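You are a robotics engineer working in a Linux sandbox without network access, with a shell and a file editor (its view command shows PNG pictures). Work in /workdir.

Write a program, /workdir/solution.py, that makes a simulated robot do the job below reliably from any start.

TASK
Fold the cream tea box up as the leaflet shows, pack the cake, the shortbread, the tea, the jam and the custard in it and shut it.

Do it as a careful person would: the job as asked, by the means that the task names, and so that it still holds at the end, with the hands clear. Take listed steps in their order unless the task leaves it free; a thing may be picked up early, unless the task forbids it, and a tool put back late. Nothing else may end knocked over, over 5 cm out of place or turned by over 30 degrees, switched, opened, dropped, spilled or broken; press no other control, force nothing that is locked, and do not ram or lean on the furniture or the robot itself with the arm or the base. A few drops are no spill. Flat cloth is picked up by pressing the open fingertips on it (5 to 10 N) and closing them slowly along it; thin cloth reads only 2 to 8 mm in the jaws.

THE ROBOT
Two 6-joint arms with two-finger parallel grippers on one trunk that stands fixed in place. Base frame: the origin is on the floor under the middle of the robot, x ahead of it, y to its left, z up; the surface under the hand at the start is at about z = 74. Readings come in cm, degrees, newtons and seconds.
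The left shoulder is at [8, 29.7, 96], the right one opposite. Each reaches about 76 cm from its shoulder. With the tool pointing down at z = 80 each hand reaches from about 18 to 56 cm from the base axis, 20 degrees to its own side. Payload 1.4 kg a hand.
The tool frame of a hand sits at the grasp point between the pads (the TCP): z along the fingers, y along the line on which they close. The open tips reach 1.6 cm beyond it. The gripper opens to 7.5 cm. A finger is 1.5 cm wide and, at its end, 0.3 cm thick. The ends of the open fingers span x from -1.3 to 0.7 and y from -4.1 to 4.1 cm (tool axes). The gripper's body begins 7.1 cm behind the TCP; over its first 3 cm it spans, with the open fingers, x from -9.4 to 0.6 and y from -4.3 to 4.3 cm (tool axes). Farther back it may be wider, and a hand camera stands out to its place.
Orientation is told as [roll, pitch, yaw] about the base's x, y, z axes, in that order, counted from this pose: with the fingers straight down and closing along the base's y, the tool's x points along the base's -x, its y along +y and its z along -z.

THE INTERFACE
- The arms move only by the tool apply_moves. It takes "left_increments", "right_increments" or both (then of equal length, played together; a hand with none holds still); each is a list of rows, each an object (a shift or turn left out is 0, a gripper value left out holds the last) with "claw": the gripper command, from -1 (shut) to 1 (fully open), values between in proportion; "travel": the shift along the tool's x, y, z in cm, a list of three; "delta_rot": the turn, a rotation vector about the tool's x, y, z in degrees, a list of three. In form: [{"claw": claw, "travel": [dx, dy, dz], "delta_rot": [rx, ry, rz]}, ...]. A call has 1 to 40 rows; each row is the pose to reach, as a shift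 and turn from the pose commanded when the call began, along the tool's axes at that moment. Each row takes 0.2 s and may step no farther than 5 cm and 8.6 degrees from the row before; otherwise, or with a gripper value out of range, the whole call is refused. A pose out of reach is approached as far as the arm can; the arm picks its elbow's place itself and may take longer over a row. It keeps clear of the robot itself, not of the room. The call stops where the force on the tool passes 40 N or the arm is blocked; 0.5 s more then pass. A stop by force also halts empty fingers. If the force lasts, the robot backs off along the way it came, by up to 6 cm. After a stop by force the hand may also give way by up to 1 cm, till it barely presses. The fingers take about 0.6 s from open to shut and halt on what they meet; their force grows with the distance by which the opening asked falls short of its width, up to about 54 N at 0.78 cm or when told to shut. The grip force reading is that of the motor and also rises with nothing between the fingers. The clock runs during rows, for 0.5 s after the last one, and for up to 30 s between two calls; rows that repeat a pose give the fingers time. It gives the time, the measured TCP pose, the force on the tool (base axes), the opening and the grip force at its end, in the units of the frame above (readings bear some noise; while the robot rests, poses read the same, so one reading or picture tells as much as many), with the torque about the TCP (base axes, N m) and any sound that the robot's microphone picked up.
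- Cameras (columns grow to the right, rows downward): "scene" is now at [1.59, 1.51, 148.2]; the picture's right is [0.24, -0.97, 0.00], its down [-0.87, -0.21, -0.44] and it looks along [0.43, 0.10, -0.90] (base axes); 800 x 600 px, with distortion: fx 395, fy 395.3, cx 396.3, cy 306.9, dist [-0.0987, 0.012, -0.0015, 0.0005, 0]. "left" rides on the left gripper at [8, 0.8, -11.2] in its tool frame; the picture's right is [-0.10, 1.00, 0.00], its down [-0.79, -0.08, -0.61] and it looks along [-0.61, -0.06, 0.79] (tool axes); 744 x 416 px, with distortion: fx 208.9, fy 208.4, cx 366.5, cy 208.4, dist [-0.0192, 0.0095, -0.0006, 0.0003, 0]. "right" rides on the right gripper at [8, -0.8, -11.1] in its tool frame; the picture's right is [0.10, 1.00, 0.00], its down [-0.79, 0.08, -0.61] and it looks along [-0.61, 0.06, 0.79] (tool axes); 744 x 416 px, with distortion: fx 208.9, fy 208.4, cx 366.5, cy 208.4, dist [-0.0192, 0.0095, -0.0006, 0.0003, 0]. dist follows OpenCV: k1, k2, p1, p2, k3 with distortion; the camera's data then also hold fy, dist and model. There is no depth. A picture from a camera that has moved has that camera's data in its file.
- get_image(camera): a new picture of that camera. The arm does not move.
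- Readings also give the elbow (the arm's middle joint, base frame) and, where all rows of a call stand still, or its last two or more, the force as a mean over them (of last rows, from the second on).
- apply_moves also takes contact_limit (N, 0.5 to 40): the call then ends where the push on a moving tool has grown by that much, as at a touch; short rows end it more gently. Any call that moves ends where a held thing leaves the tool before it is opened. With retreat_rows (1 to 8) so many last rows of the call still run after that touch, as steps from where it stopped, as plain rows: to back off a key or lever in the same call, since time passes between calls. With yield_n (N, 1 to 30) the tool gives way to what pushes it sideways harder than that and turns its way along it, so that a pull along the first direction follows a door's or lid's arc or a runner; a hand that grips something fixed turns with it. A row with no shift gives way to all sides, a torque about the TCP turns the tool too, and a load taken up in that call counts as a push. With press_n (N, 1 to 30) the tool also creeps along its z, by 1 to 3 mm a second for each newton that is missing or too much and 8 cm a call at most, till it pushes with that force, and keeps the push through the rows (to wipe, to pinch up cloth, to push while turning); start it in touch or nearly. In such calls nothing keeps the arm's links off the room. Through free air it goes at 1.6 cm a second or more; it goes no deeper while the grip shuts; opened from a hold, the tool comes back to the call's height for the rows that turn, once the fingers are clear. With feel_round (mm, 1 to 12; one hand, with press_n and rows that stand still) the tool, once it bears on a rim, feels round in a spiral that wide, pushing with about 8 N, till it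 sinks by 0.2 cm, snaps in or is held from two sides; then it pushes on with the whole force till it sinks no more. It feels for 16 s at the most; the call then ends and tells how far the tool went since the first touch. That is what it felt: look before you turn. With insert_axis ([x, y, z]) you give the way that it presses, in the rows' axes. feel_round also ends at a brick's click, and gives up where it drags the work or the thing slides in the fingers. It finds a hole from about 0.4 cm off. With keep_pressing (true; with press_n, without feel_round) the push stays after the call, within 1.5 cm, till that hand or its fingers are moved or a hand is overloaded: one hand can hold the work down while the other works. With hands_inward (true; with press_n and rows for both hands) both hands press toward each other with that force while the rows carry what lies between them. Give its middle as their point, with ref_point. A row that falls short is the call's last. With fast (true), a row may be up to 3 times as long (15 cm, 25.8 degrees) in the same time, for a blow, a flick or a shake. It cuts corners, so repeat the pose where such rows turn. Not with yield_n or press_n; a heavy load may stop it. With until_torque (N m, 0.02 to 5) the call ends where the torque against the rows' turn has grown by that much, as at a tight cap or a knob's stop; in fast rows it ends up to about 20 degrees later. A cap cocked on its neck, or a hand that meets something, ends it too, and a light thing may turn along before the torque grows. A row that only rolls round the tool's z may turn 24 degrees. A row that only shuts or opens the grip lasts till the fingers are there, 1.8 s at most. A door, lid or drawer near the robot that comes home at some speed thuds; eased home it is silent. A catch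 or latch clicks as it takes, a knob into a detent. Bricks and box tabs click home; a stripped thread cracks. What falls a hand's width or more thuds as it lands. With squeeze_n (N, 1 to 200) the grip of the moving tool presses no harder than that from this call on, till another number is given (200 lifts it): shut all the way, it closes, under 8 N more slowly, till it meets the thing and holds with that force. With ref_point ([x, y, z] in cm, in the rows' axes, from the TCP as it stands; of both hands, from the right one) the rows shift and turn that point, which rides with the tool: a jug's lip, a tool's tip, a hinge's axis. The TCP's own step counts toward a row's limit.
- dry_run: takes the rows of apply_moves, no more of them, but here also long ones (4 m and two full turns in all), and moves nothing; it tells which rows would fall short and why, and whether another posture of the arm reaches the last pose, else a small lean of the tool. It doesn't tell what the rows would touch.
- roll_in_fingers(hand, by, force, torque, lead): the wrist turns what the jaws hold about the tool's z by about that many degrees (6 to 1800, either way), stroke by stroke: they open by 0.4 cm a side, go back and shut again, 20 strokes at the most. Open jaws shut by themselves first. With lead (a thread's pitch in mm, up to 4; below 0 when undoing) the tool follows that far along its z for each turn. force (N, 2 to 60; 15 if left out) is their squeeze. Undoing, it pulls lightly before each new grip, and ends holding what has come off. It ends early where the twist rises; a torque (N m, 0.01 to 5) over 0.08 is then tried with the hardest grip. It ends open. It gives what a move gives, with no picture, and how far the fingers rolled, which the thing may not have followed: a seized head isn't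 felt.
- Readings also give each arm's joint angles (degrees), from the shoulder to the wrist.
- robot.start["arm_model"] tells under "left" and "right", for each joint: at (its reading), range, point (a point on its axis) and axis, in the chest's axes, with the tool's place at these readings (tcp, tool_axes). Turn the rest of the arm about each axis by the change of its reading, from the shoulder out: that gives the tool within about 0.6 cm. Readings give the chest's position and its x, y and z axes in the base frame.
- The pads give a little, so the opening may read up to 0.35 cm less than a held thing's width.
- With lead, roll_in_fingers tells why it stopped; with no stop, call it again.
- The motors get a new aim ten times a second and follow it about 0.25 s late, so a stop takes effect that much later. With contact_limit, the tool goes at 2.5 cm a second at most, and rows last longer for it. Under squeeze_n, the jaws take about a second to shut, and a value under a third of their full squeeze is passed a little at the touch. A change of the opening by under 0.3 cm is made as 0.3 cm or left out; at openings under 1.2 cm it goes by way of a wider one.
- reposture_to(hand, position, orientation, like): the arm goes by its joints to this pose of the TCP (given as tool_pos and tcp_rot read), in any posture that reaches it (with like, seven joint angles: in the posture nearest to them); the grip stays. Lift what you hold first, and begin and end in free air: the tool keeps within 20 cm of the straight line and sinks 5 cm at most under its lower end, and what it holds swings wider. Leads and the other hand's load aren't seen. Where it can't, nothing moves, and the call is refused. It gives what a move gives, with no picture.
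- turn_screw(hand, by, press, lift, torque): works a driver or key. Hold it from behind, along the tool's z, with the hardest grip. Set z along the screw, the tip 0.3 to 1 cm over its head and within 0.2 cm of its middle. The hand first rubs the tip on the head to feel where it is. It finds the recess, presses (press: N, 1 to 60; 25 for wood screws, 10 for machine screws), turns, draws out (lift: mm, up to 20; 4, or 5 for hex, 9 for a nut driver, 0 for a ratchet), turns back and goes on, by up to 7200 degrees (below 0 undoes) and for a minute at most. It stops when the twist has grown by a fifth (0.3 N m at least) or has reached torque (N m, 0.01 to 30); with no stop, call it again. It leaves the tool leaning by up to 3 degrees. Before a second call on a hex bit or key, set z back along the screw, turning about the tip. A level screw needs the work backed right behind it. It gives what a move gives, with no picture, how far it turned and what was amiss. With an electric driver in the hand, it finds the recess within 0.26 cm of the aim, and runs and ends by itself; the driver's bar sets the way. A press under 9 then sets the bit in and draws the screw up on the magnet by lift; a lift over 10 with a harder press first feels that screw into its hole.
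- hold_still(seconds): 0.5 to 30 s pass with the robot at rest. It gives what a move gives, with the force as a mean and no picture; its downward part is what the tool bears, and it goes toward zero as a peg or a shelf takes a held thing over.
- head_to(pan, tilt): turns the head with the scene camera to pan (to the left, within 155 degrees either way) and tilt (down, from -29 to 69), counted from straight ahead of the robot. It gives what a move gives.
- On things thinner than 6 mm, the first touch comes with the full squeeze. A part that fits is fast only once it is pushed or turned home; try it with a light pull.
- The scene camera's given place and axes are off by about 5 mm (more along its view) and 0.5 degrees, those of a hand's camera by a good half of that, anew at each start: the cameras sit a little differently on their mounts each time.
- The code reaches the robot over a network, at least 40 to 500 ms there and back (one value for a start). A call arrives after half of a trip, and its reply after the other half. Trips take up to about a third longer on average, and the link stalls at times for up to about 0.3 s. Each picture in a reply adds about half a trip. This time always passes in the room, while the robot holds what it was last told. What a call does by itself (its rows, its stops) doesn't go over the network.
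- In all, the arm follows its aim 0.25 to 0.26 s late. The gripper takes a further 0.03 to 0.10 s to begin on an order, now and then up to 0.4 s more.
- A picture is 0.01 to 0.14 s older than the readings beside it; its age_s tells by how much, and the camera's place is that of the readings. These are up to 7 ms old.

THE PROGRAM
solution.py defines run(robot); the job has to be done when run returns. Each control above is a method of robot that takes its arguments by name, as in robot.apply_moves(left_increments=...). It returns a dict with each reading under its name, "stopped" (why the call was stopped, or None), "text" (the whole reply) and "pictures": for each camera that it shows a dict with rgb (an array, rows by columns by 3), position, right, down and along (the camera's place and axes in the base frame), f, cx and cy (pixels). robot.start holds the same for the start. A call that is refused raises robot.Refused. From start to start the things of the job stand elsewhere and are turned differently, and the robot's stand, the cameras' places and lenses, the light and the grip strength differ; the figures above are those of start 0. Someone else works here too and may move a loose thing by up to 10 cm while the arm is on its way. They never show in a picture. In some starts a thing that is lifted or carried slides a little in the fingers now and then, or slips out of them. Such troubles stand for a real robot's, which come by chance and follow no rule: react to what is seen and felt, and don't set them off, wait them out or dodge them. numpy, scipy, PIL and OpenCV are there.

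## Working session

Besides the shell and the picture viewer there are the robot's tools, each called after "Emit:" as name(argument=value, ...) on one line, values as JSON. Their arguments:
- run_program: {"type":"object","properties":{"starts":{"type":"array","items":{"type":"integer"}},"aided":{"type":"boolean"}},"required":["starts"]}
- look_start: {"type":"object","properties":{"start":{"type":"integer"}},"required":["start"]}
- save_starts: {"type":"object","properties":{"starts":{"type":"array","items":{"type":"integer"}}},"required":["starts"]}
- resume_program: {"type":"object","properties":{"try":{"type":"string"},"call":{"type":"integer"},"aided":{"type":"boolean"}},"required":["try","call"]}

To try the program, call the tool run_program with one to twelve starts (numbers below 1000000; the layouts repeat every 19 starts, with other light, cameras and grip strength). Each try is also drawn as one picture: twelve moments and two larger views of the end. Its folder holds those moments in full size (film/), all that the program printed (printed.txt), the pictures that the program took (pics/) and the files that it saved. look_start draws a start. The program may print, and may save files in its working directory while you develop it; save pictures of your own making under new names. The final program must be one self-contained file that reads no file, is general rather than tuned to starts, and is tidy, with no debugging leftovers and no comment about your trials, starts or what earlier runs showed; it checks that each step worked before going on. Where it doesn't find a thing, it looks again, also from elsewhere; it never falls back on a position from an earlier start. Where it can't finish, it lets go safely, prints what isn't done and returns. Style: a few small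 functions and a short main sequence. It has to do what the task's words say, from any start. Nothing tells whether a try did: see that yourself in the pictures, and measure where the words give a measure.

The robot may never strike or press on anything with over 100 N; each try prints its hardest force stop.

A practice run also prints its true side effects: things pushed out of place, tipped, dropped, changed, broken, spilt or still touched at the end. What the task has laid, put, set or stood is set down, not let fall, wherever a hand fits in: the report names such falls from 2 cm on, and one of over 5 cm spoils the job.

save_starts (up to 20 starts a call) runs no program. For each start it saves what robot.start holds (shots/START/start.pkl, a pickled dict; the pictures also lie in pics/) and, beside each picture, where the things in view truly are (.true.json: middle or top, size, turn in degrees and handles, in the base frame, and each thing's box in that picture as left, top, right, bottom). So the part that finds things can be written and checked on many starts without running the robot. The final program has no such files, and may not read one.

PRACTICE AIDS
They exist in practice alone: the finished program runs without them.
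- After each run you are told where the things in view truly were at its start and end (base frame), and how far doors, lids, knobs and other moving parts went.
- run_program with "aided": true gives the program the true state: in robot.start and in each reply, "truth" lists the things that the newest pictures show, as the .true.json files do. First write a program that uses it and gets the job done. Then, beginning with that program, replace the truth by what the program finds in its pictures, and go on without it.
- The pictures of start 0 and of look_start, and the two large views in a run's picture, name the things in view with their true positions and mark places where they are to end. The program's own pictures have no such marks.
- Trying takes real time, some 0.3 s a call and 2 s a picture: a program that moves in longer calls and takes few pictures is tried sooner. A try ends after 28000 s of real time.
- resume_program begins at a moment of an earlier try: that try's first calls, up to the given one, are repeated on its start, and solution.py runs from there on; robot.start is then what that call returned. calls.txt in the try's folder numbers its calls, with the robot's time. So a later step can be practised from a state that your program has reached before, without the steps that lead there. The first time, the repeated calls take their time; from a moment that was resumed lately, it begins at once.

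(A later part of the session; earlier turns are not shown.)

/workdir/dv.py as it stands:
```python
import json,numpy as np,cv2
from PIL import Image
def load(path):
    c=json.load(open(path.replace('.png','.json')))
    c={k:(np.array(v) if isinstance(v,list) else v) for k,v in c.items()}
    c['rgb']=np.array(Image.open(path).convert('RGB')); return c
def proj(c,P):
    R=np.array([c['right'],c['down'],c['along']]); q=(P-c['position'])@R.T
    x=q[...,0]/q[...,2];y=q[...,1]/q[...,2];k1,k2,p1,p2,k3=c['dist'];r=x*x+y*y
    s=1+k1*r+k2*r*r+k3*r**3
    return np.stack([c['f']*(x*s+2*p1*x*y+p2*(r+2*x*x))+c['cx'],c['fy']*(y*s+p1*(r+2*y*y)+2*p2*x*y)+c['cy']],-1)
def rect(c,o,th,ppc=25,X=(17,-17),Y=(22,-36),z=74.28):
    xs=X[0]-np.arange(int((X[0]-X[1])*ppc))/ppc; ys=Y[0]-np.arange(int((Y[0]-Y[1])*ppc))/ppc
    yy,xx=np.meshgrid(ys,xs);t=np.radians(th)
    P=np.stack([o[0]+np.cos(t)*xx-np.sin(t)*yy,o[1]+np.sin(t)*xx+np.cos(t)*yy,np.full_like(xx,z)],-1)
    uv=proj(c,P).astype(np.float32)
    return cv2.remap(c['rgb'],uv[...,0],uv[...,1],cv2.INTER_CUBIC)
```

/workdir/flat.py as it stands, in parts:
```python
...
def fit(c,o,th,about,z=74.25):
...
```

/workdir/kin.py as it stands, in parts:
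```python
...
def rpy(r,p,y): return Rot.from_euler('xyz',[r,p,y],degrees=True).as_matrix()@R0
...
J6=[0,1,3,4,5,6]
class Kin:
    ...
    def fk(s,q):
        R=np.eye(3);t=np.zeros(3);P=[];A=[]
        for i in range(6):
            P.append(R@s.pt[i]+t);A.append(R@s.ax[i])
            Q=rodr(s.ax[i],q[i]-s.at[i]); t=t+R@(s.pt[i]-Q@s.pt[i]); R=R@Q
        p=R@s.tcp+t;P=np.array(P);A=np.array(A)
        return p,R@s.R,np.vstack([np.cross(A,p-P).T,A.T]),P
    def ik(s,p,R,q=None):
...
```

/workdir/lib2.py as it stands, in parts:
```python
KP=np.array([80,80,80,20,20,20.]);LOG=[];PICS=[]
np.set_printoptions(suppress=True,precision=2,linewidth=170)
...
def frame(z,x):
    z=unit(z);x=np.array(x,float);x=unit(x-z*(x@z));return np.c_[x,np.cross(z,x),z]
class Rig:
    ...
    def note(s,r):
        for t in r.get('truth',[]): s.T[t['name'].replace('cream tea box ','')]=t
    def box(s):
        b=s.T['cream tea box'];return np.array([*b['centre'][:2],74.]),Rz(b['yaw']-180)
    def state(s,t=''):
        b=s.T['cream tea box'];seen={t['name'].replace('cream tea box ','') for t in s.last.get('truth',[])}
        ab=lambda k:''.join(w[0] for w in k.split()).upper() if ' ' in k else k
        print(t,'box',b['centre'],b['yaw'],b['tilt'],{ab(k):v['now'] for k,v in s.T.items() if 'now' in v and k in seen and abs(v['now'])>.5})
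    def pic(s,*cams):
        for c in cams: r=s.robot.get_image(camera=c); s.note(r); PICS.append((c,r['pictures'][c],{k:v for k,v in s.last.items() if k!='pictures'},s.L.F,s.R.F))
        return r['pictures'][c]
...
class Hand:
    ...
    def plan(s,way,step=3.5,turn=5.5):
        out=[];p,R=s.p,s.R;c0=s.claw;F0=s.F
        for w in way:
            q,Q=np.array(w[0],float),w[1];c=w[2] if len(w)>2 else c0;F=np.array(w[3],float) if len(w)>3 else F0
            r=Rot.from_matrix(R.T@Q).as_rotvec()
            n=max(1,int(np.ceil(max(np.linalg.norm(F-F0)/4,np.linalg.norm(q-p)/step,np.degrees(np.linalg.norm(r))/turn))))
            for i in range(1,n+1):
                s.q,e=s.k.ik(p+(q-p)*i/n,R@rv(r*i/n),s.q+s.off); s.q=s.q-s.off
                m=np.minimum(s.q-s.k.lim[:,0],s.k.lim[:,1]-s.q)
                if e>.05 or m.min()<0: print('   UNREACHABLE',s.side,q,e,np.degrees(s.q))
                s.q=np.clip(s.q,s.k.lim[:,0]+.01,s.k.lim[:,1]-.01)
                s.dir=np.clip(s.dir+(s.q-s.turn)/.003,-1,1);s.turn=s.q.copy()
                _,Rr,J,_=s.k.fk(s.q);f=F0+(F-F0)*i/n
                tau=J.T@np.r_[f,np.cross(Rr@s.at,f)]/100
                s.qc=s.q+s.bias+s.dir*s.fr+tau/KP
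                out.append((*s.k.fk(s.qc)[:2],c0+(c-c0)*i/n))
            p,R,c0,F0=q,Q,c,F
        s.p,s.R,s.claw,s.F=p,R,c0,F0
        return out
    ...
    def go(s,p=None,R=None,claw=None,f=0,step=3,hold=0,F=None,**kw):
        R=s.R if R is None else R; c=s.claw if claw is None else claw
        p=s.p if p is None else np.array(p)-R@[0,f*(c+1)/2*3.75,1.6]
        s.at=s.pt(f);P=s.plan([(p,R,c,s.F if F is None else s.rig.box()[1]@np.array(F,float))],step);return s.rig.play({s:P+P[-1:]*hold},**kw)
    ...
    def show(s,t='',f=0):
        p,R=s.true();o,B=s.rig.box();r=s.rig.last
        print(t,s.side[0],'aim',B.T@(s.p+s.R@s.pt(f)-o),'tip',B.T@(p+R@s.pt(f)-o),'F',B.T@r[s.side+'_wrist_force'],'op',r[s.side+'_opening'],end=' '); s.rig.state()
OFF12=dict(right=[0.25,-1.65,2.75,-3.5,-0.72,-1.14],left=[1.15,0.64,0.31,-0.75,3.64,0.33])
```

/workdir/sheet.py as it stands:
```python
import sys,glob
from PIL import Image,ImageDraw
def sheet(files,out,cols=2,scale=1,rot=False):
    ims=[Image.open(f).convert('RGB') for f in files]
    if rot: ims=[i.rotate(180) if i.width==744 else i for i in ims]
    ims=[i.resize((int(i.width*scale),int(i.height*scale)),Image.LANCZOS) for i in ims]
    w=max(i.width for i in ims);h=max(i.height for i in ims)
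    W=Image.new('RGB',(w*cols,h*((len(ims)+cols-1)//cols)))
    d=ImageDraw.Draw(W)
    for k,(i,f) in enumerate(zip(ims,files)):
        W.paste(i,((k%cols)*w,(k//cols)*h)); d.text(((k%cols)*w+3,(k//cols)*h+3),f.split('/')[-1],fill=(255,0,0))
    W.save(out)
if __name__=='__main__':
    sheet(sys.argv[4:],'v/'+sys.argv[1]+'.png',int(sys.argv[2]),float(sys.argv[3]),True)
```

```bash
cd /workdir && cat > an3.py <<'EOF'
from flat import *
import sys
np.set_printoptions(suppress=True,precision=2,linewidth=170)
st,LOG,PICS=pickle.load(open(sys.argv[1]+'/log.pkl','rb'))
K={s:Kin(st,s) for s in('left','right')}
for side,qc,qd,q,d,F,f,m in LOG[:17]:
    p,R,J,P=K[side].fk(q)
    print(side[0],np.degrees(qc-q),'err',np.degrees(q-qd),d.round().astype(int),'tau',-J.T@np.r_[f/100,m])
for cam,c,r,FL,FR in PICS:
    if cam=='scene':continue
    tcp=np.array(r[cam+'_tool_pos']);R=rpy(*r[cam+'_tcp_rot']);tip=tcp+R@[0,3.75,1.6]
    b=[t for t in r['truth'] if t['name']=='cream tea box'][0]
    d,ok,res,sd,*_=fit(c,np.array(b['centre'][:2]),5.9,tip)
    print(FL,'tipread',tip,d[:3],np.degrees(d[3:]),ok.sum(),sd[:3])
EOF
python3 an3.py runs/006_start12
```

```text
r [ 0.25  0.94 -1.01 -0.34  0.41 -0.9 ] err [-0.   -0.04  0.21 -0.36 -0.03  0.2 ] [ 1  1 -1 -1  0 -1] tau [ 0.39 -0.44 -1.53 -1.14 -0.01 -0.21]
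r [ 0.15  0.79  0.43 -0.63  0.41 -0.5 ] err [ 0.1   0.11  0.37 -0.07 -0.03 -0.2 ] [ 1  1  1 -1  0 -1] tau [-0.03  0.77  0.62  0.05 -0.08 -0.01]
r [-0.05  4.54  2.05 -2.61 -1.66 -0.57] err [ 0.3  -0.04  0.51  0.44  0.17 -0.2 ] [ 1  1  1 -1  0 -1] tau [-0.26  5.57  2.66 -0.63 -0.48 -0.09]
l [ 0.21  0.56  1.06 -2.65 -1.42  1.27] err [ 0.04  0.34 -0.26  1.95  0.62 -0.57] [ 1  1  1 -1 -1  1] tau [ 0.27  0.44  0.3  -0.06 -0.05 -0.03]
l [ 0.48  0.74  0.66 -2.33  0.78  0.68] err [-0.23  0.16  0.14  1.63 -0.02  0.02] [ 1  1  1 -1  1  1] tau [0.44 0.6  0.52 0.13 0.03 0.04]
l [ 0.28  0.92  0.66 -0.9   0.68  0.38] err [-0.03 -0.02  0.14  0.2   0.08  0.32] [ 1  1  1 -1  1  1] tau [0.42 0.66 0.41 0.03 0.04 0.02]
l [ 0.28  1.86  0.82 -1.5   0.96  0.2 ] err [-0.03 -0.27  0.35  0.85  0.38  0.32] [ 1  1  1 -1  1  1] tau [ 0.57  2.45  0.88 -0.28  0.08 -0.  ]
l [ 1.46  2.01 -1.28 -3.93 -1.83  1.13] err [-0.67 -0.66  0.35  3.1   2.11 -0.29] [ 1  1 -1  0  1  1] tau [ 1.17  1.02 -1.88 -1.77 -0.28  0.27]
l [ 1.05  0.65 -1.46 -4.36 -3.43  1.16] err [ 0.83 -0.06 -0.65  1.1   1.31  0.41] [ 1  1 -1  0  1  1] tau [ 1.23 -0.4  -2.06 -1.42 -0.49  0.19]
l [ 1.05 -0.3  -1.97 -4.45 -4.12  1.41] err [ 0.83 -0.06 -0.65  1.1   1.21  0.41] [ 1  1 -1  0  1  1] tau [ 0.9  -0.88 -2.14 -1.26 -0.54  0.24]
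l [ 1.05 -2.3  -2.   -3.5  -4.12  1.41] err [ 0.83  0.16 -0.62  0.56  1.21  0.41] [ 1 -1 -1  1  1  1] tau [ 1.18 -2.27 -2.57 -1.03 -1.06  0.41]
l [ 1.11 -2.15 -2.02 -3.54 -4.1   1.38] err [ 0.76  0.02 -0.59  0.59  1.2   0.45] [ 1 -1 -1  1  1  1] tau [ 0.74 -1.74 -1.52 -0.35 -0.64  0.23]
l [ 0.37 -1.47 -0.87  0.32 -0.68  0.34] err [ 1.5  -0.63 -1.75 -3.28 -2.22  1.48] [ 1 -1 -1  1  1  1] tau [ 0.54 -1.05 -0.88 -0.27 -0.46  0.15]
l [-0.39 -1.64  1.01  0.56  0.51 -0.96] err [ 0.14  0.74 -0.21  0.14 -1.31  0.26] [-1 -1  1  1 -1 -1] tau [ 0.14 -0.25  0.93  0.78 -0.17 -0.06]
l [ 0.06 -1.22 -0.73  2.86  1.47  0.84] err [ 0.19  0.32 -0.07 -2.16 -0.67 -0.14] [ 1 -1 -1  1  1  1] tau [ 0.05 -0.66 -0.59 -0.09 -0.14  0.13]
l [ 0.25  0.79  0.66 -1.83  0.32  0.44] err [-0.    0.11  0.14  1.13  0.48  0.26] [ 1  1  1 -1  1  1] tau [ 0.09  0.66  0.62  0.16  0.13 -0.  ]
l [ 0.15  1.07  0.63 -0.98  0.32  0.34] err [ 0.1  -0.17  0.17  0.28  0.48  0.36] [ 1  1  1 -1  1  1] tau [ 0.12  1.15  0.76  0.06  0.2  -0.03]
[0. 0. 0.] tipread [33.42  8.55 75.32] [-0.27  0.21  0.02] [ 2.99 -1.41  0.3 ] 35 [0.63 0.08 0.6 ]
[ 0.  0. -3.] tipread [33.14  8.82 74.32] [ 0.28  0.15 -0.35] [ 1.73 -1.24  0.19] 21 [1.04 0.2  0.92]
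[ 0.94 -8.95 -2.  ] tipread [33.65  6.98 74.46] [ 0.3   0.34 -0.46] [ 2.57 -1.64  0.3 ] 20 [0.95 0.08 0.84]
[ 0.94 -8.95  2.  ] tipread [35.03  4.26 77.29] [-0.05  0.2  -1.09] [ 4.04 -4.52  0.46] 32 [0.24 0.03 0.2 ]
[0. 0. 0.] tipread [33.34  8.62 75.23] [0.06 0.29 0.47] [ 2.28  0.19 -0.38] 23 [0.66 0.16 1.03]
[ 0.  0. -3.] tipread [33.14  8.78 74.16] [-0.06  0.29  0.58] [ 2.4   0.16 -0.37] 19 [0.71 0.13 1.11]
[ 0.94 -8.95 -2.  ] tipread [33.58  6.82 74.34] [-0.31  0.4  -0.33] [ 1.7  -2.69 -0.07] 21 [0.47 0.06 0.6 ]
[ 0.94 -8.95  2.  ] tipread [33.6   6.77 74.51] [0.22 0.48 0.25] [ 2.37  0.51 -0.25] 19 [0.69 0.09 1.08]
```

```bash
cd /workdir && sed -i 's/KP=np.array(\[80,80,80,20,20,20.\])/KP=np.array([80,80,80,20,10,10.])/' lib2.py && cat kin.py lib2.py > solution.py; cat >> solution.py <<'EOF'
def run(robot):
    g=Rig(robot,OFF12);L,R=g.L,g.R
    o,B=g.box();W=lambda *p:o+B@np.array(p,float)
    D=B@frame([0,0,-1],[0,-1,0])
    R.go(W(-6,-5,15),D,-1);R.go(W(-6,-5,1),hold=2);R.go(W(-6,-5,.3),F=(0,0,-16),step=.7,hold=2);R.show()
    def Qt(t): t=np.radians(t);return B@frame([0,-np.sin(t),-np.cos(t)],[-1,0,0])
    X=-8;Y=19.1
    X=0;Y=19.1
    L.go(W(X,21.5,10),Qt(25),1,f=1);L.go(W(X,20,1),f=1,hold=2)
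    L.go(W(X,20,-.5),f=1,step=.5,F=(0,0,-.5));L.show('down',1)
    L.go(W(X,Y,-.5),f=1,step=.4,F=(0,-9,-1));L.show('push',1)
    L.go(W(X,Y,.2),f=1,step=.3,F=(0,-9,2));L.show('up',1)
    L.go(W(X,Y+1.5,.2),f=1,F=(0,0,0));L.show('back',1)
    L.go(W(X,20.5,.3),Qt(50),f=1,hold=2);L.go(W(X,20,-.5),f=1,step=.5,F=(0,0,-.5));L.show('down',1);g.pic('left')
    L.go(W(X,Y-.5,-.5),f=1,step=.4,F=(0,-3,0));L.show('in',1)
    L.go(W(X,Y-1,0),f=1,step=.3,F=(0,-3,1));L.show('in',1);g.pic('left')
    for r,a in ((9.5,8),(9,15),(8,20),(6,25),(4.5,30),(4.5,45)):
        a=np.radians(a)
        L.go(W(X,8.15+r*np.cos(a),r*np.sin(a)-.3),f=1,step=.5,F=(0,0,0));L.show('arc',1)
    g.pic('left','scene')
    L.go(W(X,22,0.5),f=1);L.show('away',1);g.pic('scene')
    g.last=robot.hold_still(seconds=10);g.note(g.last);g.state('later')
    pickle.dump((robot.start,LOG,PICS),open('log.pkl','wb'))
EOF
```

```text
(no output)
```

Emit:
run_program(starts=[12], aided=true)

```text
start 12: the program ran to its end; ended at 45 s after 26 calls; force stops 0; side effects: teabox is still touched; picture: runs/007_start12/film.png
truly, at the start (base frame, cm): cream tea box middle [35.7, -11.5, 74.1], turned -174.0 degrees; cake middle [28.0, 19.8, 75.2], turned 87.0 degrees; cream tea box inside top [35.8, -11.6, 74.3], turned -174.0 degrees; shortbread middle [48.1, 17.0, 75.0], turned 75.0 degrees; tea middle [39.1, 18.6, 74.9], turned -14.0 degrees; jam middle [27.2, 11.1, 75.0], turned -2.0 degrees; custard middle [57.2, 1.7, 75.2], turned -178.0 degrees; cream tea box right lid wing middle [26.8, -34.0, 74.1], turned to 0.0 degrees (shut 90.0, open 0.0); cream tea box inner wall middle [34.0, 5.2, 74.1], turned to -0.0 degrees (shut 90.0, open 0.0); cream tea box lid flap middle [38.9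, -42.3, 74.1], turned to 0.0 degrees (shut 90.0, open 0.0); cream tea box lid middle [37.9, -32.5, 74.1], turned to 0.0 degrees (shut 90.0, open 0.0); cream tea box wall top middle [34.3, 2.3, 74.1], turned to -0.0 degrees (shut 90.0, open 0.0); cream tea box front wall middle [34.6, -0.7, 74.1], turned to -0.0 degrees (shut 90.0, open 0.0); cream tea box right back ear middle [24.6, -23.4, 74.1], turned to 0.0 degrees (shut 90.0, open 0.0); cream tea box left front ear middle [46.9, 0.5, 74.1], turned to -0.0 degrees (shut 90.0, open 0.0); cream tea box back wall middle [36.9, -22.2, 74.1], turned to -0.0 degrees (shut 90.0, open 0.0)
truly, at the end (base frame, cm): cream tea box middle [35.8, -12.6, 74.1], turned -176.0 degrees; cake middle [28.0, 19.8, 75.2], turned 87.0 degrees; cream tea box inside top [35.8, -12.8, 74.3], turned -176.0 degrees; shortbread middle [48.1, 17.0, 75.0], turned 75.0 degrees; tea middle [39.1, 18.6, 74.9], turned -14.0 degrees; jam middle [27.2, 11.1, 75.0], turned -2.0 degrees; custard middle [57.2, 1.7, 75.2], turned -178.0 degrees; cream tea box inner wall middle [34.6, 4.1, 74.3], turned to 1.1 degrees (shut 90.0, open 0.0); cream tea box right side middle [23.5, -13.5, 74.2], turned to 0.0 degrees (shut 90.0, open 0.0); cream tea box right back ear middle [24.3, -24.2, 74.2], turned to 0.0 degrees (shut 90.0, open 0.0); cream tea box back wall middle [36.5, -23.4, 74.1], turned to 0.0 degrees (shut 90.0, open 0.0); cream tea box wall top middle [34.8, 1.2, 74.2], turned to 1.1 degrees (shut 90.0, open 0.0); cream tea box front wall middle [35.1, -1.8, 74.2], turned to 0.3 degrees (shut 90.0, open 0.0); cream tea box right front ear middle [22.8, -2.7, 74.2], turned to 0.0 degrees (shut 90.0, open 0.0); cream tea box right lid wing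 middle [26.0, -34.8, 74.2], turned to 0.0 degrees (shut 90.0, open 0.0); cream tea box lid middle [37.2, -33.7, 74.2], turned to -0.0 degrees (shut 90.0, open 0.0)
truly, parts that move: cream tea box right lid wing turns from 90 (shut) to 0 (open) degrees: 0 at the start, 0 to 0 on the way, 0 at the end; cream tea box inner wall turns from 90 (shut) to 0 (open) degrees: -0 at the start, -0 to 1.1 on the way, 1.1 at the end; cream tea box lid flap turns from 90 (shut) to 0 (open) degrees: 0 at the start, 0 to 0 on the way, 0 at the end; cream tea box lid turns from 90 (shut) to 0 (open) degrees: 0 at the start, 0 to 0 on the way, -0 at the end; cream tea box wall top turns from 90 (shut) to 0 (open) degrees: -0 at the start, -0 to 1.2 on the way, 1.1 at the end; cream tea box front wall turns from 90 (shut) to 0 (open) degrees: -0 at the start, -0 to 1.5 on the way, 0.3 at the end; cream tea box right back ear turns from 90 (shut) to 0 (open) degrees: 0 at the start, 0 to 0 on the way, 0 at the end; cream tea box left front ear turns from 90 (shut) to 0 (open) degrees: -0 at the start, -0 to -0 on the way, 0 at the end
 r aim [-6.  -5.   0.3] tip [-6.64 -5.13  0.15] F [ 0.64  0.34 18.3 ] op 0.0  box [35.7, -11.5, 74.1] -174.0 0 {}
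down l aim [ 0.  20.  -0.5] tip [-0.11 20.2  -0.45] F [1.08 1.7  5.3 ] op 7.48  box [35.7, -11.5, 74.1] -174.0 0 {}
push l aim [-0.1  19.11 -0.5 ] tip [ 0.31 15.73  1.01] F [-2.41  1.96  1.3 ] op 7.51  box [35.8, -11.5, 74.1] -174.0 0 {}
up l aim [-0.1  19.11  0.2 ] tip [ 0.41 15.05  2.22] F [ 0.57 -0.36 -3.3 ] op 7.51  box [35.8, -11.5, 74.1] -174.0 0 {}
back l aim [-0.1  20.61  0.2 ] tip [-0.41 20.05  0.14] F [ 2.62 -2.79 -2.1 ] op 7.51  box [35.8, -11.5, 74.1] -174.0 0 {}
down l aim [-0.1  20.01 -0.5 ] tip [-0.49 20.37 -0.45] F [-4.24  3.66  5.3 ] op 7.48  box [35.8, -11.5, 74.1] -174.0 0 {}
in l aim [-0.1  18.61 -0.5 ] tip [-0.2  19.05 -0.28] F [-4.    8.87  6.2 ] op 7.51  box [35.8, -11.5, 74.1] -174.0 0 {}
in l aim [-0.1  18.11  0.  ] tip [-0.22 19.02 -0.22] F [-1.45  9.2  -0.6 ] op 7.51  box [35.8, -11.5, 74.1] -174.0 0 {}
arc l aim [-0.09 17.67  1.02] tip [-0.15 19.09 -0.12] F [ 0.84  5.14 -3.4 ] op 7.51  box [35.8, -11.6, 74.1] -174.0 0 {}
arc l aim [-0.09 16.95  2.03] tip [-0.17 19.01  0.34] F [-0.75  7.22 -3.3 ] op 7.51  box [35.8, -11.6, 74.1] -174.0 0 {'IW': 0.9, 'WT': 1.1, 'FW': 1.5}
arc l aim [-0.34 16.07  2.44] tip [-0.26 18.91  0.35] F [ 0.52  9.39 -3.8 ] op 7.51  box [35.8, -11.9, 74.1] -175.0 0 {'IW': 1.1, 'WT': 1.2, 'FW': 1.1}
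arc l aim [-0.5  14.68  2.24] tip [-0.2  15.03  1.99] F [-3.07  2.02  3.3 ] op 7.51  box [35.8, -12.6, 74.1] -176.0 0 {'IW': 1.1, 'WT': 1.1}
arc l aim [-0.44 13.14  1.95] tip [-0.21 13.24  1.99] F [-2.89  3.11  2.6 ] op 7.51  box [35.8, -12.6, 74.1] -176.0 0 {'IW': 1.1, 'WT': 1.1}
arc l aim [-0.42 12.43  2.88] tip [-0.57 12.63  2.52] F [ 0.06  0.9  -3.7 ] op 7.51  box [35.8, -12.6, 74.1] -176.0 0 {'IW': 1.1, 'WT': 1.1}
away l aim [-0.79 23.09  0.5 ] tip [-0.97 23.28  0.15] F [ 0.95 -2.17 -1.6 ] op 7.51  box [35.8, -12.6, 74.1] -176.0 0 {'IW': 1.1, 'WT': 1.1}
later box [35.8, -12.6, 74.1] -176.0 0 {'IW': 1.1, 'WT': 1.1}
```

```bash
cd /workdir && head -5 $(ls -d runs/* | tail -1)/printed.txt
```

```text
 r aim [-6.  -5.   0.3] tip [-6.64 -5.13  0.15] F [ 0.64  0.34 18.3 ] op 0.0  box [35.7, -11.5, 74.1] -174.0 0 {}
down l aim [ 0.  20.  -0.5] tip [-0.11 20.2  -0.45] F [1.08 1.7  5.3 ] op 7.48  box [35.7, -11.5, 74.1] -174.0 0 {}
push l aim [-0.1  19.11 -0.5 ] tip [ 0.31 15.73  1.01] F [-2.41  1.96  1.3 ] op 7.51  box [35.8, -11.5, 74.1] -174.0 0 {}
up l aim [-0.1  19.11  0.2 ] tip [ 0.41 15.05  2.22] F [ 0.57 -0.36 -3.3 ] op 7.51  box [35.8, -11.5, 74.1] -174.0 0 {}
back l aim [-0.1  20.61  0.2 ] tip [-0.41 20.05  0.14] F [ 2.62 -2.79 -2.1 ] op 7.51  box [35.8, -11.5, 74.1] -174.0 0 {}
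```

```bash
cd /workdir && cat >> dv.py <<'EOF'
def ray(c,u,v):
    K=np.array([[c['f'],0,c['cx']],[0,c['fy'],c['cy']],[0,0,1]])
    x,y=cv2.undistortPoints(np.array([[[u,v]]],float),K,np.array(c['dist'],float))[0,0]
    return x*c['right']+y*c['down']+c['along']
def onz(c,u,v,z):
    d=ray(c,u,v);return c['position']+d*(z-c['position'][2])/d[2]
EOF
python3 -c "
from dv import *
np.set_printoptions(suppress=True,precision=1,linewidth=170)
c=load('runs/003_start6/pics/031_left.png');s=load('shots/1/pics/000_scene.png');s0=load('shots/0/pics/000_scene.png')
for z in (82,84,86,88):
    print(z,onz(c,743-457,415-291,z),onz(c,743-640,415-415,z),'|',onz(s,647,381,z),onz(s,672,510,z),onz(s,112,555,z),onz(s0,696,460,z),onz(s0,120,477,z))
print(onz(c,743-457,415-320,78),onz(c,743-457,415-320,80))
"; python3 sheet.py a 2 1 runs/004_start12/pics/$(ls runs/004_start12/pics | grep scene.png | sed -n 2p) shots/16/pics/000_scene.png
```

```text
82 [  6.2 -64.9  82. ] [  6.  -11.6  82. ] | [ 14.4 -47.4  82. ] [ -7.4 -45.2  82. ] [-8.2 45.8 82. ] [ 17.3 -46.3  82. ] [-7.8 45.8 82. ]
84 [  8.8 -58.3  84. ] [ 8.6 -9.3 84. ] | [ 14. -46.  84.] [ -7.1 -43.8  84. ] [-7.9 44.4 84. ] [ 16.8 -44.8  84. ] [-7.6 44.5 84. ]
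86 [ 11.4 -51.7  86. ] [11.2 -7.  86. ] | [ 13.6 -44.5  86. ] [ -6.8 -42.5  86. ] [-7.6 43.  86. ] [ 16.3 -43.4  86. ] [-7.3 43.2 86. ]
88 [ 14.  -45.1  88. ] [13.8 -4.8 88. ] | [ 13.2 -43.1  88. ] [ -6.6 -41.1  88. ] [-7.3 41.6 88. ] [ 15.8 -41.9  88. ] [-7.  41.8 88. ]
[ 13.  -49.9  78. ] [ 14.8 -45.3  80. ]
```

View /workdir/v/a.png

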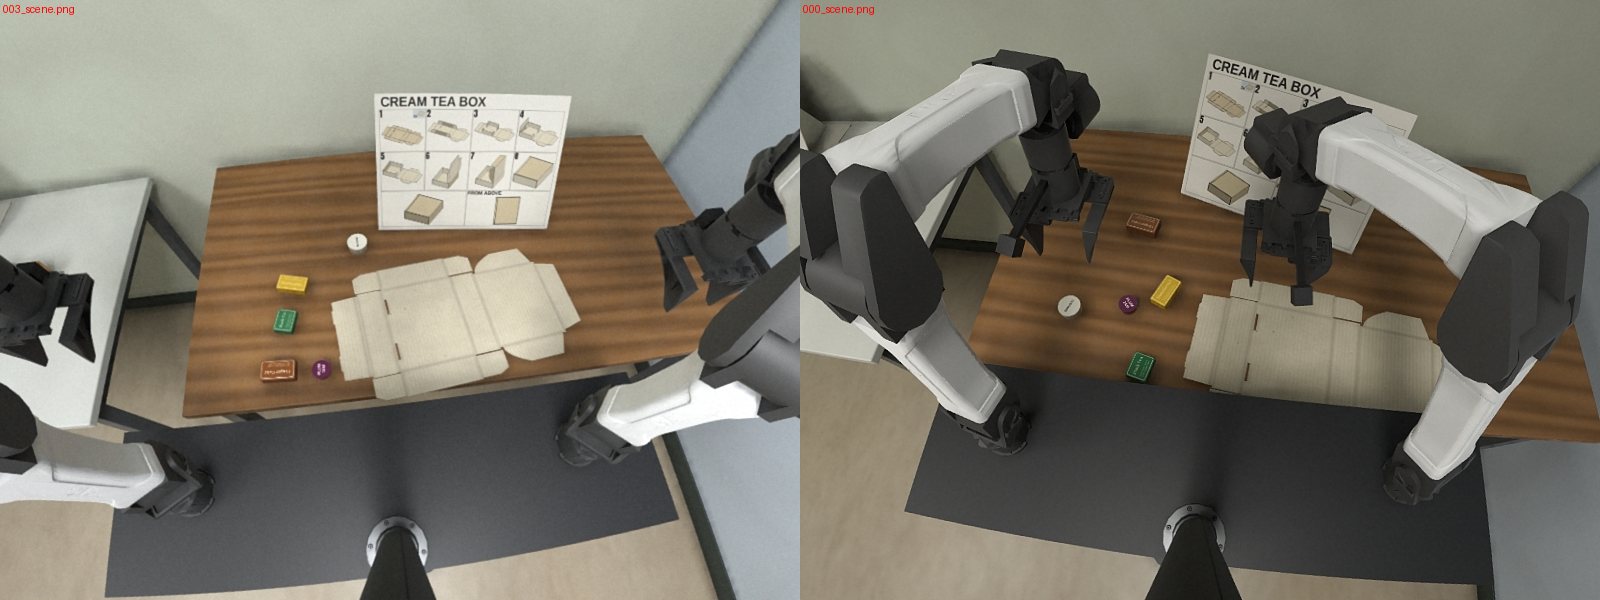

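```bash
cd /workdir && sed -i 's|np.linalg.norm(F-F0)/4,|np.linalg.norm(F-F0)/1.5,|' lib2.py && cat kin.py lib2.py > solution.py; cat >> solution.py <<'EOF'
def run(robot):
    g=Rig(robot,OFF12);L,R=g.L,g.R
    o,B=g.box();W=lambda *p:o+B@np.array(p,float)
    D=B@frame([0,0,-1],[-1,0,0])
    R.go(W(10,-6,15),D,-1);R.go(W(10,-6,1),hold=2);R.go(W(10,-6,.3),F=(0,0,-16),step=.7,hold=2);R.show()
    def Qt(t): t=np.radians(t);return B@frame([0,-np.sin(t),-np.cos(t)],[-1,0,0])
    X=12;Y=13.65
    L.go(W(X,Y+2,10),Qt(25),1,f=1);L.go(W(X,Y+1,1),f=1,hold=2)
    L.go(W(X,Y+.7,-.5),f=1,step=.5,F=(0,0,-1));L.show('down',1)
    L.go(W(X,Y,-.5),f=1,step=.2,F=(0,-2,-1));L.show('touch',1)
    L.go(W(X,Y,-.5),f=1,F=(0,-6,-1));L.show('push',1);g.pic('left')
    for z in (0,.4,.8,1.2):
        L.go(W(X,Y,z),f=1,step=.2,F=(0,-6,1));L.show('up',1)
    g.pic('left')
    L.go(W(X,Y+1.5,1),f=1,F=(0,0,0));L.show('back',1)
    L.go(W(X,Y+1.5,.3),Qt(45),f=1,hold=2);L.go(W(X,Y+1,-.5),f=1,step=.5,F=(0,0,0));L.show('down',1)
    L.go(W(X,Y-.5,-.4),f=1,step=.3,F=(0,-1,0));L.show('in',1);g.pic('left')
    for r,a in ((4.8,8),(4.5,15),(4.3,30),(4.3,45)):
        a=np.radians(a)
        L.go(W(X,7.82+r*np.cos(a),r*np.sin(a)-.3),f=1,step=.5,F=(0,0,0));L.show('arc',1)
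    g.pic('left','scene')
    L.go(W(X,16,0.5),f=1);L.show('away',1);g.pic('scene')
    g.last=robot.hold_still(seconds=10);g.note(g.last);g.state('later')
    pickle.dump((robot.start,LOG,PICS),open('log.pkl','wb'))
EOF
```

```text
(no output)
```

Emit:
run_program(starts=[12], aided=true)

```text
start 12: the program ran to its end; ended at 46 s after 28 calls; force stops 0; side effects: teabox is still touched; teabox left side is still touched; picture: runs/008_start12/film.png
truly, at the start (base frame, cm): cream tea box middle [35.7, -11.5, 74.1], turned -174.0 degrees; cake middle [28.0, 19.8, 75.2], turned 87.0 degrees; cream tea box inside top [35.8, -11.6, 74.3], turned -174.0 degrees; shortbread middle [48.1, 17.0, 75.0], turned 75.0 degrees; tea middle [39.1, 18.6, 74.9], turned -14.0 degrees; jam middle [27.2, 11.1, 75.0], turned -2.0 degrees; custard middle [57.2, 1.7, 75.2], turned -178.0 degrees; cream tea box right lid wing middle [26.8, -34.0, 74.1], turned to 0.0 degrees (shut 90.0, open 0.0); cream tea box inner wall middle [34.0, 5.2, 74.1], turned to -0.0 degrees (shut 90.0, open 0.0); cream tea box lid flap middle [38.9, -42.3, 74.1], turned to 0.0 degrees (shut 90.0, open 0.0); cream tea box lid middle [37.9, -32.5, 74.1], turned to 0.0 degrees (shut 90.0, open 0.0); cream tea box wall top middle [34.3, 2.3, 74.1], turned to -0.0 degrees (shut 90.0, open 0.0); cream tea box front wall middle [34.6, -0.7, 74.1], turned to -0.0 degrees (shut 90.0, open 0.0); cream tea box right back ear middle [24.6, -23.4, 74.1], turned to 0.0 degrees (shut 90.0, open 0.0); cream tea box left front ear middle [46.9, 0.5, 74.1], turned to -0.0 degrees (shut 90.0, open 0.0); cream tea box back wall middle [36.9, -22.2, 74.1], turned to -0.0 degrees (shut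 90.0, open 0.0)
truly, at the end (base frame, cm): cream tea box middle [35.7, -11.5, 74.1], turned -174.0 degrees; cake middle [28.0, 19.8, 75.2], turned 87.0 degrees; cream tea box inside top [35.8, -11.6, 74.3], turned -174.0 degrees; shortbread middle [48.1, 17.0, 75.0], turned 75.0 degrees; tea middle [39.1, 18.6, 74.9], turned -14.0 degrees; jam middle [27.2, 11.1, 75.0], turned -2.0 degrees; custard middle [57.2, 1.7, 75.2], turned -178.0 degrees; cream tea box left back ear middle [49.1, -20.9, 74.1], turned to 0.0 degrees (shut 90.0, open 0.0); cream tea box left front ear middle [46.9, 0.5, 74.2], turned to -0.0 degrees (shut 90.0, open 0.0); cream tea box left side middle [48.0, -10.2, 74.1], turned to 0.0 degrees (shut 90.0, open 0.0); cream tea box back wall middle [36.9, -22.2, 74.1], turned to 0.0 degrees (shut 90.0, open 0.0); cream tea box wall top middle [34.3, 2.3, 74.2], turned to -0.0 degrees (shut 90.0, open 0.0); cream tea box inner wall middle [34.0, 5.2, 74.2], turned to -0.0 degrees (shut 90.0, open 0.0); cream tea box front wall middle [34.6, -0.7, 74.2], turned to -0.0 degrees (shut 90.0, open 0.0); cream tea box left lid wing middle [49.1, -31.7, 74.1], turned to 0.0 degrees (shut 90.0, open 0.0); cream tea box lid middle [37.9, -32.5, 74.2], turned to -0.0 degrees (shut 90.0, open 0.0)
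truly, parts that move: cream tea box right lid wing turns from 90 (shut) to 0 (open) degrees: 0 at the start, 0 to 0 on the way, 0 at the end; cream tea box inner wall turns from 90 (shut) to 0 (open) degrees: -0 at the start, -0 to -0 on the way, -0 at the end; cream tea box lid flap turns from 90 (shut) to 0 (open) degrees: 0 at the start, 0 to 0 on the way, 0 at the end; cream tea box lid turns from 90 (shut) to 0 (open) degrees: 0 at the start, 0 to 0 on the way, -0 at the end; cream tea box wall top turns from 90 (shut) to 0 (open) degrees: -0 at the start, -0 to -0 on the way, -0 at the end; cream tea box front wall turns from 90 (shut) to 0 (open) degrees: -0 at the start, -0 to -0 on the way, -0 at the end; cream tea box right back ear turns from 90 (shut) to 0 (open) degrees: 0 at the start, 0 to 0 on the way, 0 at the end; cream tea box left front ear turns from 90 (shut) to 0 (open) degrees: -0 at the start, -0 to -0 on the way, -0 at the end
 r aim [10.  -6.   0.3] tip [ 9.44 -5.92  0.27] F [-0.93 -0.2  18.2 ] op 0.0  box [35.7, -11.5, 74.1] -174.0 0 {}
down l aim [12.   14.35 -0.5 ] tip [11.73 14.7  -0.57] F [-0.64  1.58  3.9 ] op 7.51  box [35.7, -11.5, 74.1] -174.0 0 {}
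touch l aim [12.   13.65 -0.5 ] tip [11.69 13.4  -0.31] F [-7.43  4.9   1.  ] op 7.51  box [35.7, -11.5, 74.1] -174.0 0 {}
push l aim [12.   13.65 -0.5 ] tip [11.18 11.47  0.47] F [-5.15  3.66  1.4 ] op 7.51  box [35.7, -11.5, 74.1] -174.0 0 {}
up l aim [12.   13.65  0.  ] tip [11.29 11.16  0.72] F [ 1.2   0.88 -2.1 ] op 7.51  box [35.7, -11.5, 74.1] -174.0 0 {}
up l aim [12.   13.65  0.4 ] tip [11.34 11.07  0.86] F [ 0.26  0.58 -3.9 ] op 7.51  box [35.7, -11.5, 74.1] -174.0 0 {}
up l aim [12.   13.65  0.8 ] tip [11.45 11.    1.35] F [-0.1   0.01 -3.6 ] op 7.51  box [35.7, -11.5, 74.1] -174.0 0 {}
up l aim [12.   13.65  1.2 ] tip [11.59 10.89  1.96] F [ 0.48 -0.25 -3.2 ] op 7.51  box [35.7, -11.5, 74.1] -174.0 0 {}
back l aim [12.   15.15  1.  ] tip [11.82 14.67  0.41] F [ 5.49 -4.2  -2.  ] op 7.51  box [35.7, -11.5, 74.1] -174.0 0 {}
down l aim [12.   14.65 -0.5 ] tip [12.14 14.7  -0.27] F [-5.98  2.44  2.2 ] op 7.51  box [35.7, -11.5, 74.1] -174.0 0 {}
in l aim [12.   13.15 -0.4 ] tip [11.97 12.78  0.12] F [-5.44  2.78  2.2 ] op 7.51  box [35.7, -11.5, 74.1] -174.0 0 {}
arc l aim [12.   12.57  0.37] tip [12.09 12.58  0.48] F [-2.17  2.34 -1.6 ] op 7.51  box [35.7, -11.5, 74.1] -174.0 0 {}
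arc l aim [12.   12.17  0.86] tip [12.   12.28  0.69] F [-1.5   1.06 -1.6 ] op 7.51  box [35.7, -11.5, 74.1] -174.0 0 {}
arc l aim [12.   11.54  1.85] tip [11.72 11.8   1.04] F [ 0.52  0.15 -4.1 ] op 7.51  box [35.7, -11.5, 74.1] -174.0 0 {}
arc l aim [12.   10.86  2.74] tip [11.74 11.13  1.93] F [-0.85  0.49 -3.3 ] op 7.51  box [35.7, -11.5, 74.1] -174.0 0 {}
away l aim [12.  16.   0.5] tip [11.7  16.44 -0.12] F [ 4.53 -0.88 -2.1 ] op 7.51  box [35.7, -11.5, 74.1] -174.0 0 {}
later box [35.7, -11.5, 74.1] -174.0 0 {}
```

```bash
cd /workdir && head -5 $(ls -d runs/* | tail -1)/printed.txt
```

```text
 r aim [10.  -6.   0.3] tip [ 9.44 -5.92  0.27] F [-0.93 -0.2  18.2 ] op 0.0  box [35.7, -11.5, 74.1] -174.0 0 {}
down l aim [12.   14.35 -0.5 ] tip [11.73 14.7  -0.57] F [-0.64  1.58  3.9 ] op 7.51  box [35.7, -11.5, 74.1] -174.0 0 {}
touch l aim [12.   13.65 -0.5 ] tip [11.69 13.4  -0.31] F [-7.43  4.9   1.  ] op 7.51  box [35.7, -11.5, 74.1] -174.0 0 {}
push l aim [12.   13.65 -0.5 ] tip [11.18 11.47  0.47] F [-5.15  3.66  1.4 ] op 7.51  box [35.7, -11.5, 74.1] -174.0 0 {}
up l aim [12.   13.65  0.  ] tip [11.29 11.16  0.72] F [ 1.2   0.88 -2.1 ] op 7.51  box [35.7, -11.5, 74.1] -174.0 0 {}
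```

```bash
cd /workdir && cat > an4.py <<'EOF'
from kin import *
from scipy.optimize import least_squares
np.set_printoptions(suppress=True,precision=2,linewidth=170)
D=[]
for run in ('006','007','008'):
    st,LOG,PICS=pickle.load(open(f'runs/{run}_start12/log.pkl','rb'))
    K={s:Kin(st,s) for s in('left','right')}
    for i,(side,qc,qd,q,d,F,f,m) in enumerate(LOG):
        if side=='left' and not(run=='006' and i>19): D.append((qc-q,K[side].fk(q)[2],np.r_[f,m]))
st,LOG=pickle.load(open('runs/004_start12/log.pkl','rb'))
for l in [l for l in LOG if l[0]=='go' and l[1]=='left'][1:]:
    r=l[4];q=np.radians(r['left_joint angles'])[J6];qc,e=K['left'].ik(l[2],l[3],q)
    D.append((qc-q,K['left'].fk(q)[2],np.r_[r['left_wrist_force'],r['left_moment']]))
def res(x,mode):
    o=[]
    for dq,J,w in D:
        J=J*np.array([.01]*3+[1]*3)[:,None];tau=-(x[:6]*dq+x[6:12])
        if mode==0: e=np.linalg.solve(J.T,tau)
        if mode==1: S=np.diag([1,1,1,x[12],x[12],x[12]]);A=J.T@S;e=S@np.linalg.solve(A.T@A+x[13]**2*np.eye(6),A.T@tau)
        o.append((e-w)/np.array([.5]*3+[.05]*3))
    return np.concatenate(o)
for mode in(0,1):
    s=least_squares(res,np.r_[80,80,80,20,10,10,np.zeros(6),.05,.03],args=(mode,),loss='soft_l1')
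    print(mode,s.x.round(3),np.abs(s.fun.reshape(-1,6)).mean(0))
EOF
python3 an4.py
```

```text
0 [ 5.11  2.42  1.99  0.89  3.07  3.8   0.21 -0.01 -0.05 -0.04 -0.08  0.02  0.05  0.03] [4.3  5.31 4.46 1.44 1.08 0.7 ]
1 [53.73 45.13 85.95 15.41 29.16 27.03 -0.22  0.07  0.23 -0.33 -0.09  0.03 -0.04  0.1 ] [2.35 2.58 2.48 1.26 0.93 0.65]
```

```bash
cd /workdir && cat > tips0.py <<'EOF'
from dv import *
from kin import *
np.set_printoptions(suppress=True,precision=2,linewidth=170)
def tip_px(rgb,uv):
    u0,v0=np.round(uv).astype(int);w=rgb[v0-14:v0+15,u0-16:u0+17].astype(np.float32)[...,0]
    bg=np.median(w[:3]);fg=np.percentile(w,4)
    if bg<1.8*fg: return None
    a=np.clip((bg-w)/(bg-fg),0,1);a=np.clip((a-.3)/.4,0,1)
    n,lab=cv2.connectedComponents((a>0).astype(np.uint8));a*=lab==lab.flat[np.argmin(w+1000*(np.arange(29)<24)[:,None])]
    area=a.sum(1);take=np.clip((20-(np.cumsum(area)-area))/np.maximum(area,1e-6),0,1);a*=take[:,None]
    vv,uu=np.mgrid[v0-14:v0+15,u0-16:u0+17]
    return np.array([(a*uu).sum(),(a*vv).sum()])/a.sum()
for side in('left','right'):
    A=[]
    for n in range(19):
        s=pickle.load(open(f'shots/{n}/start.pkl','rb'));c=s['pictures'][side];p=np.array(s[side+'_tool_pos']);R=rpy(*s[side+'_tcp_rot'])
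        o=[]
        for f in(-1,1):
            uv=proj(c,p+R@[.5,f*3.9,1.3]);t=tip_px(c['rgb'],uv)
            if t is None: break
            o.append(R.T@ray(c,*t))
        else:
            C=R.T@(c['position']-p)
            # place of the tips if they are 7.9 apart along y
            k=np.linalg.lstsq(np.c_[o[1],-o[0]],[0,7.9,0],rcond=None)[0]
            A.append(np.r_[C,C+(o[0]*k[1]+o[1]*k[0])/2,o[1]*k[0]-o[0]*k[1],c['cx'],c['cy']])
    A=np.array(A);print(side,len(A));print(A[:7]);print(A.mean(0),A.std(0))
EOF
python3 tips0.py
```

```text
left 18
[[  8.17   0.85 -11.21   0.8   -0.31   1.17   0.01   7.9    0.01 366.5  208.4 ]
 [  8.13   0.9  -11.2    0.89   0.19   1.72  -0.76   7.8   -0.43 366.5  208.4 ]
 [  8.11   0.68 -11.18  -0.01  -0.54   3.36   0.83   7.79   0.45 366.5  208.4 ]
 [  7.97   0.65 -11.18   0.04   0.64   2.74  -0.4    7.87  -0.23 366.5  208.4 ]
 [  8.13   0.79 -11.19   0.45  -0.24   1.83   0.11   7.9    0.07 366.5  208.4 ]
 [  7.97   0.91 -11.2   -0.09   0.38   1.84   0.02   7.9    0.01 366.5  208.4 ]
 [  8.05   0.92 -11.17   0.43   0.05   1.05   0.     7.9    0.   366.5  208.4 ]]
[  8.02   0.77 -11.18   0.41   0.03   1.78  -0.08   7.88  -0.05 366.5  208.4 ] [0.08 0.1  0.02 0.41 0.29 0.74 0.37 0.04 0.21 0.   0.  ]
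right 19
[[  8.07  -0.77 -11.09   0.24   0.06   1.93  -0.     7.9   -0.   366.5  208.4 ]
 [  8.07  -0.77 -11.07   1.79   0.14  -0.1    0.59   7.84   0.34 366.5  208.4 ]
 [  8.03  -0.81 -11.07   1.8    0.13  -0.23   0.66   7.83   0.38 366.5  208.4 ]
 [  7.97  -0.78 -11.08   0.68   0.09   1.91  -0.05   7.9   -0.03 366.5  208.4 ]
 [  8.01  -0.73 -11.12   1.73   0.13  -0.27   0.32   7.88   0.19 366.5  208.4 ]
 [  8.02  -0.75 -11.1    0.57  -0.19   1.45  -0.     7.9   -0.   366.5  208.4 ]
 [  8.04  -0.77 -11.08   0.84   0.06   1.08  -0.03   7.9   -0.02 366.5  208.4 ]]
[  8.01  -0.79 -11.1    0.8    0.06   1.09   0.13   7.89   0.08 366.5  208.4 ] [0.03 0.03 0.02 0.52 0.21 0.68 0.24 0.02 0.14 0.   0.  ]
```

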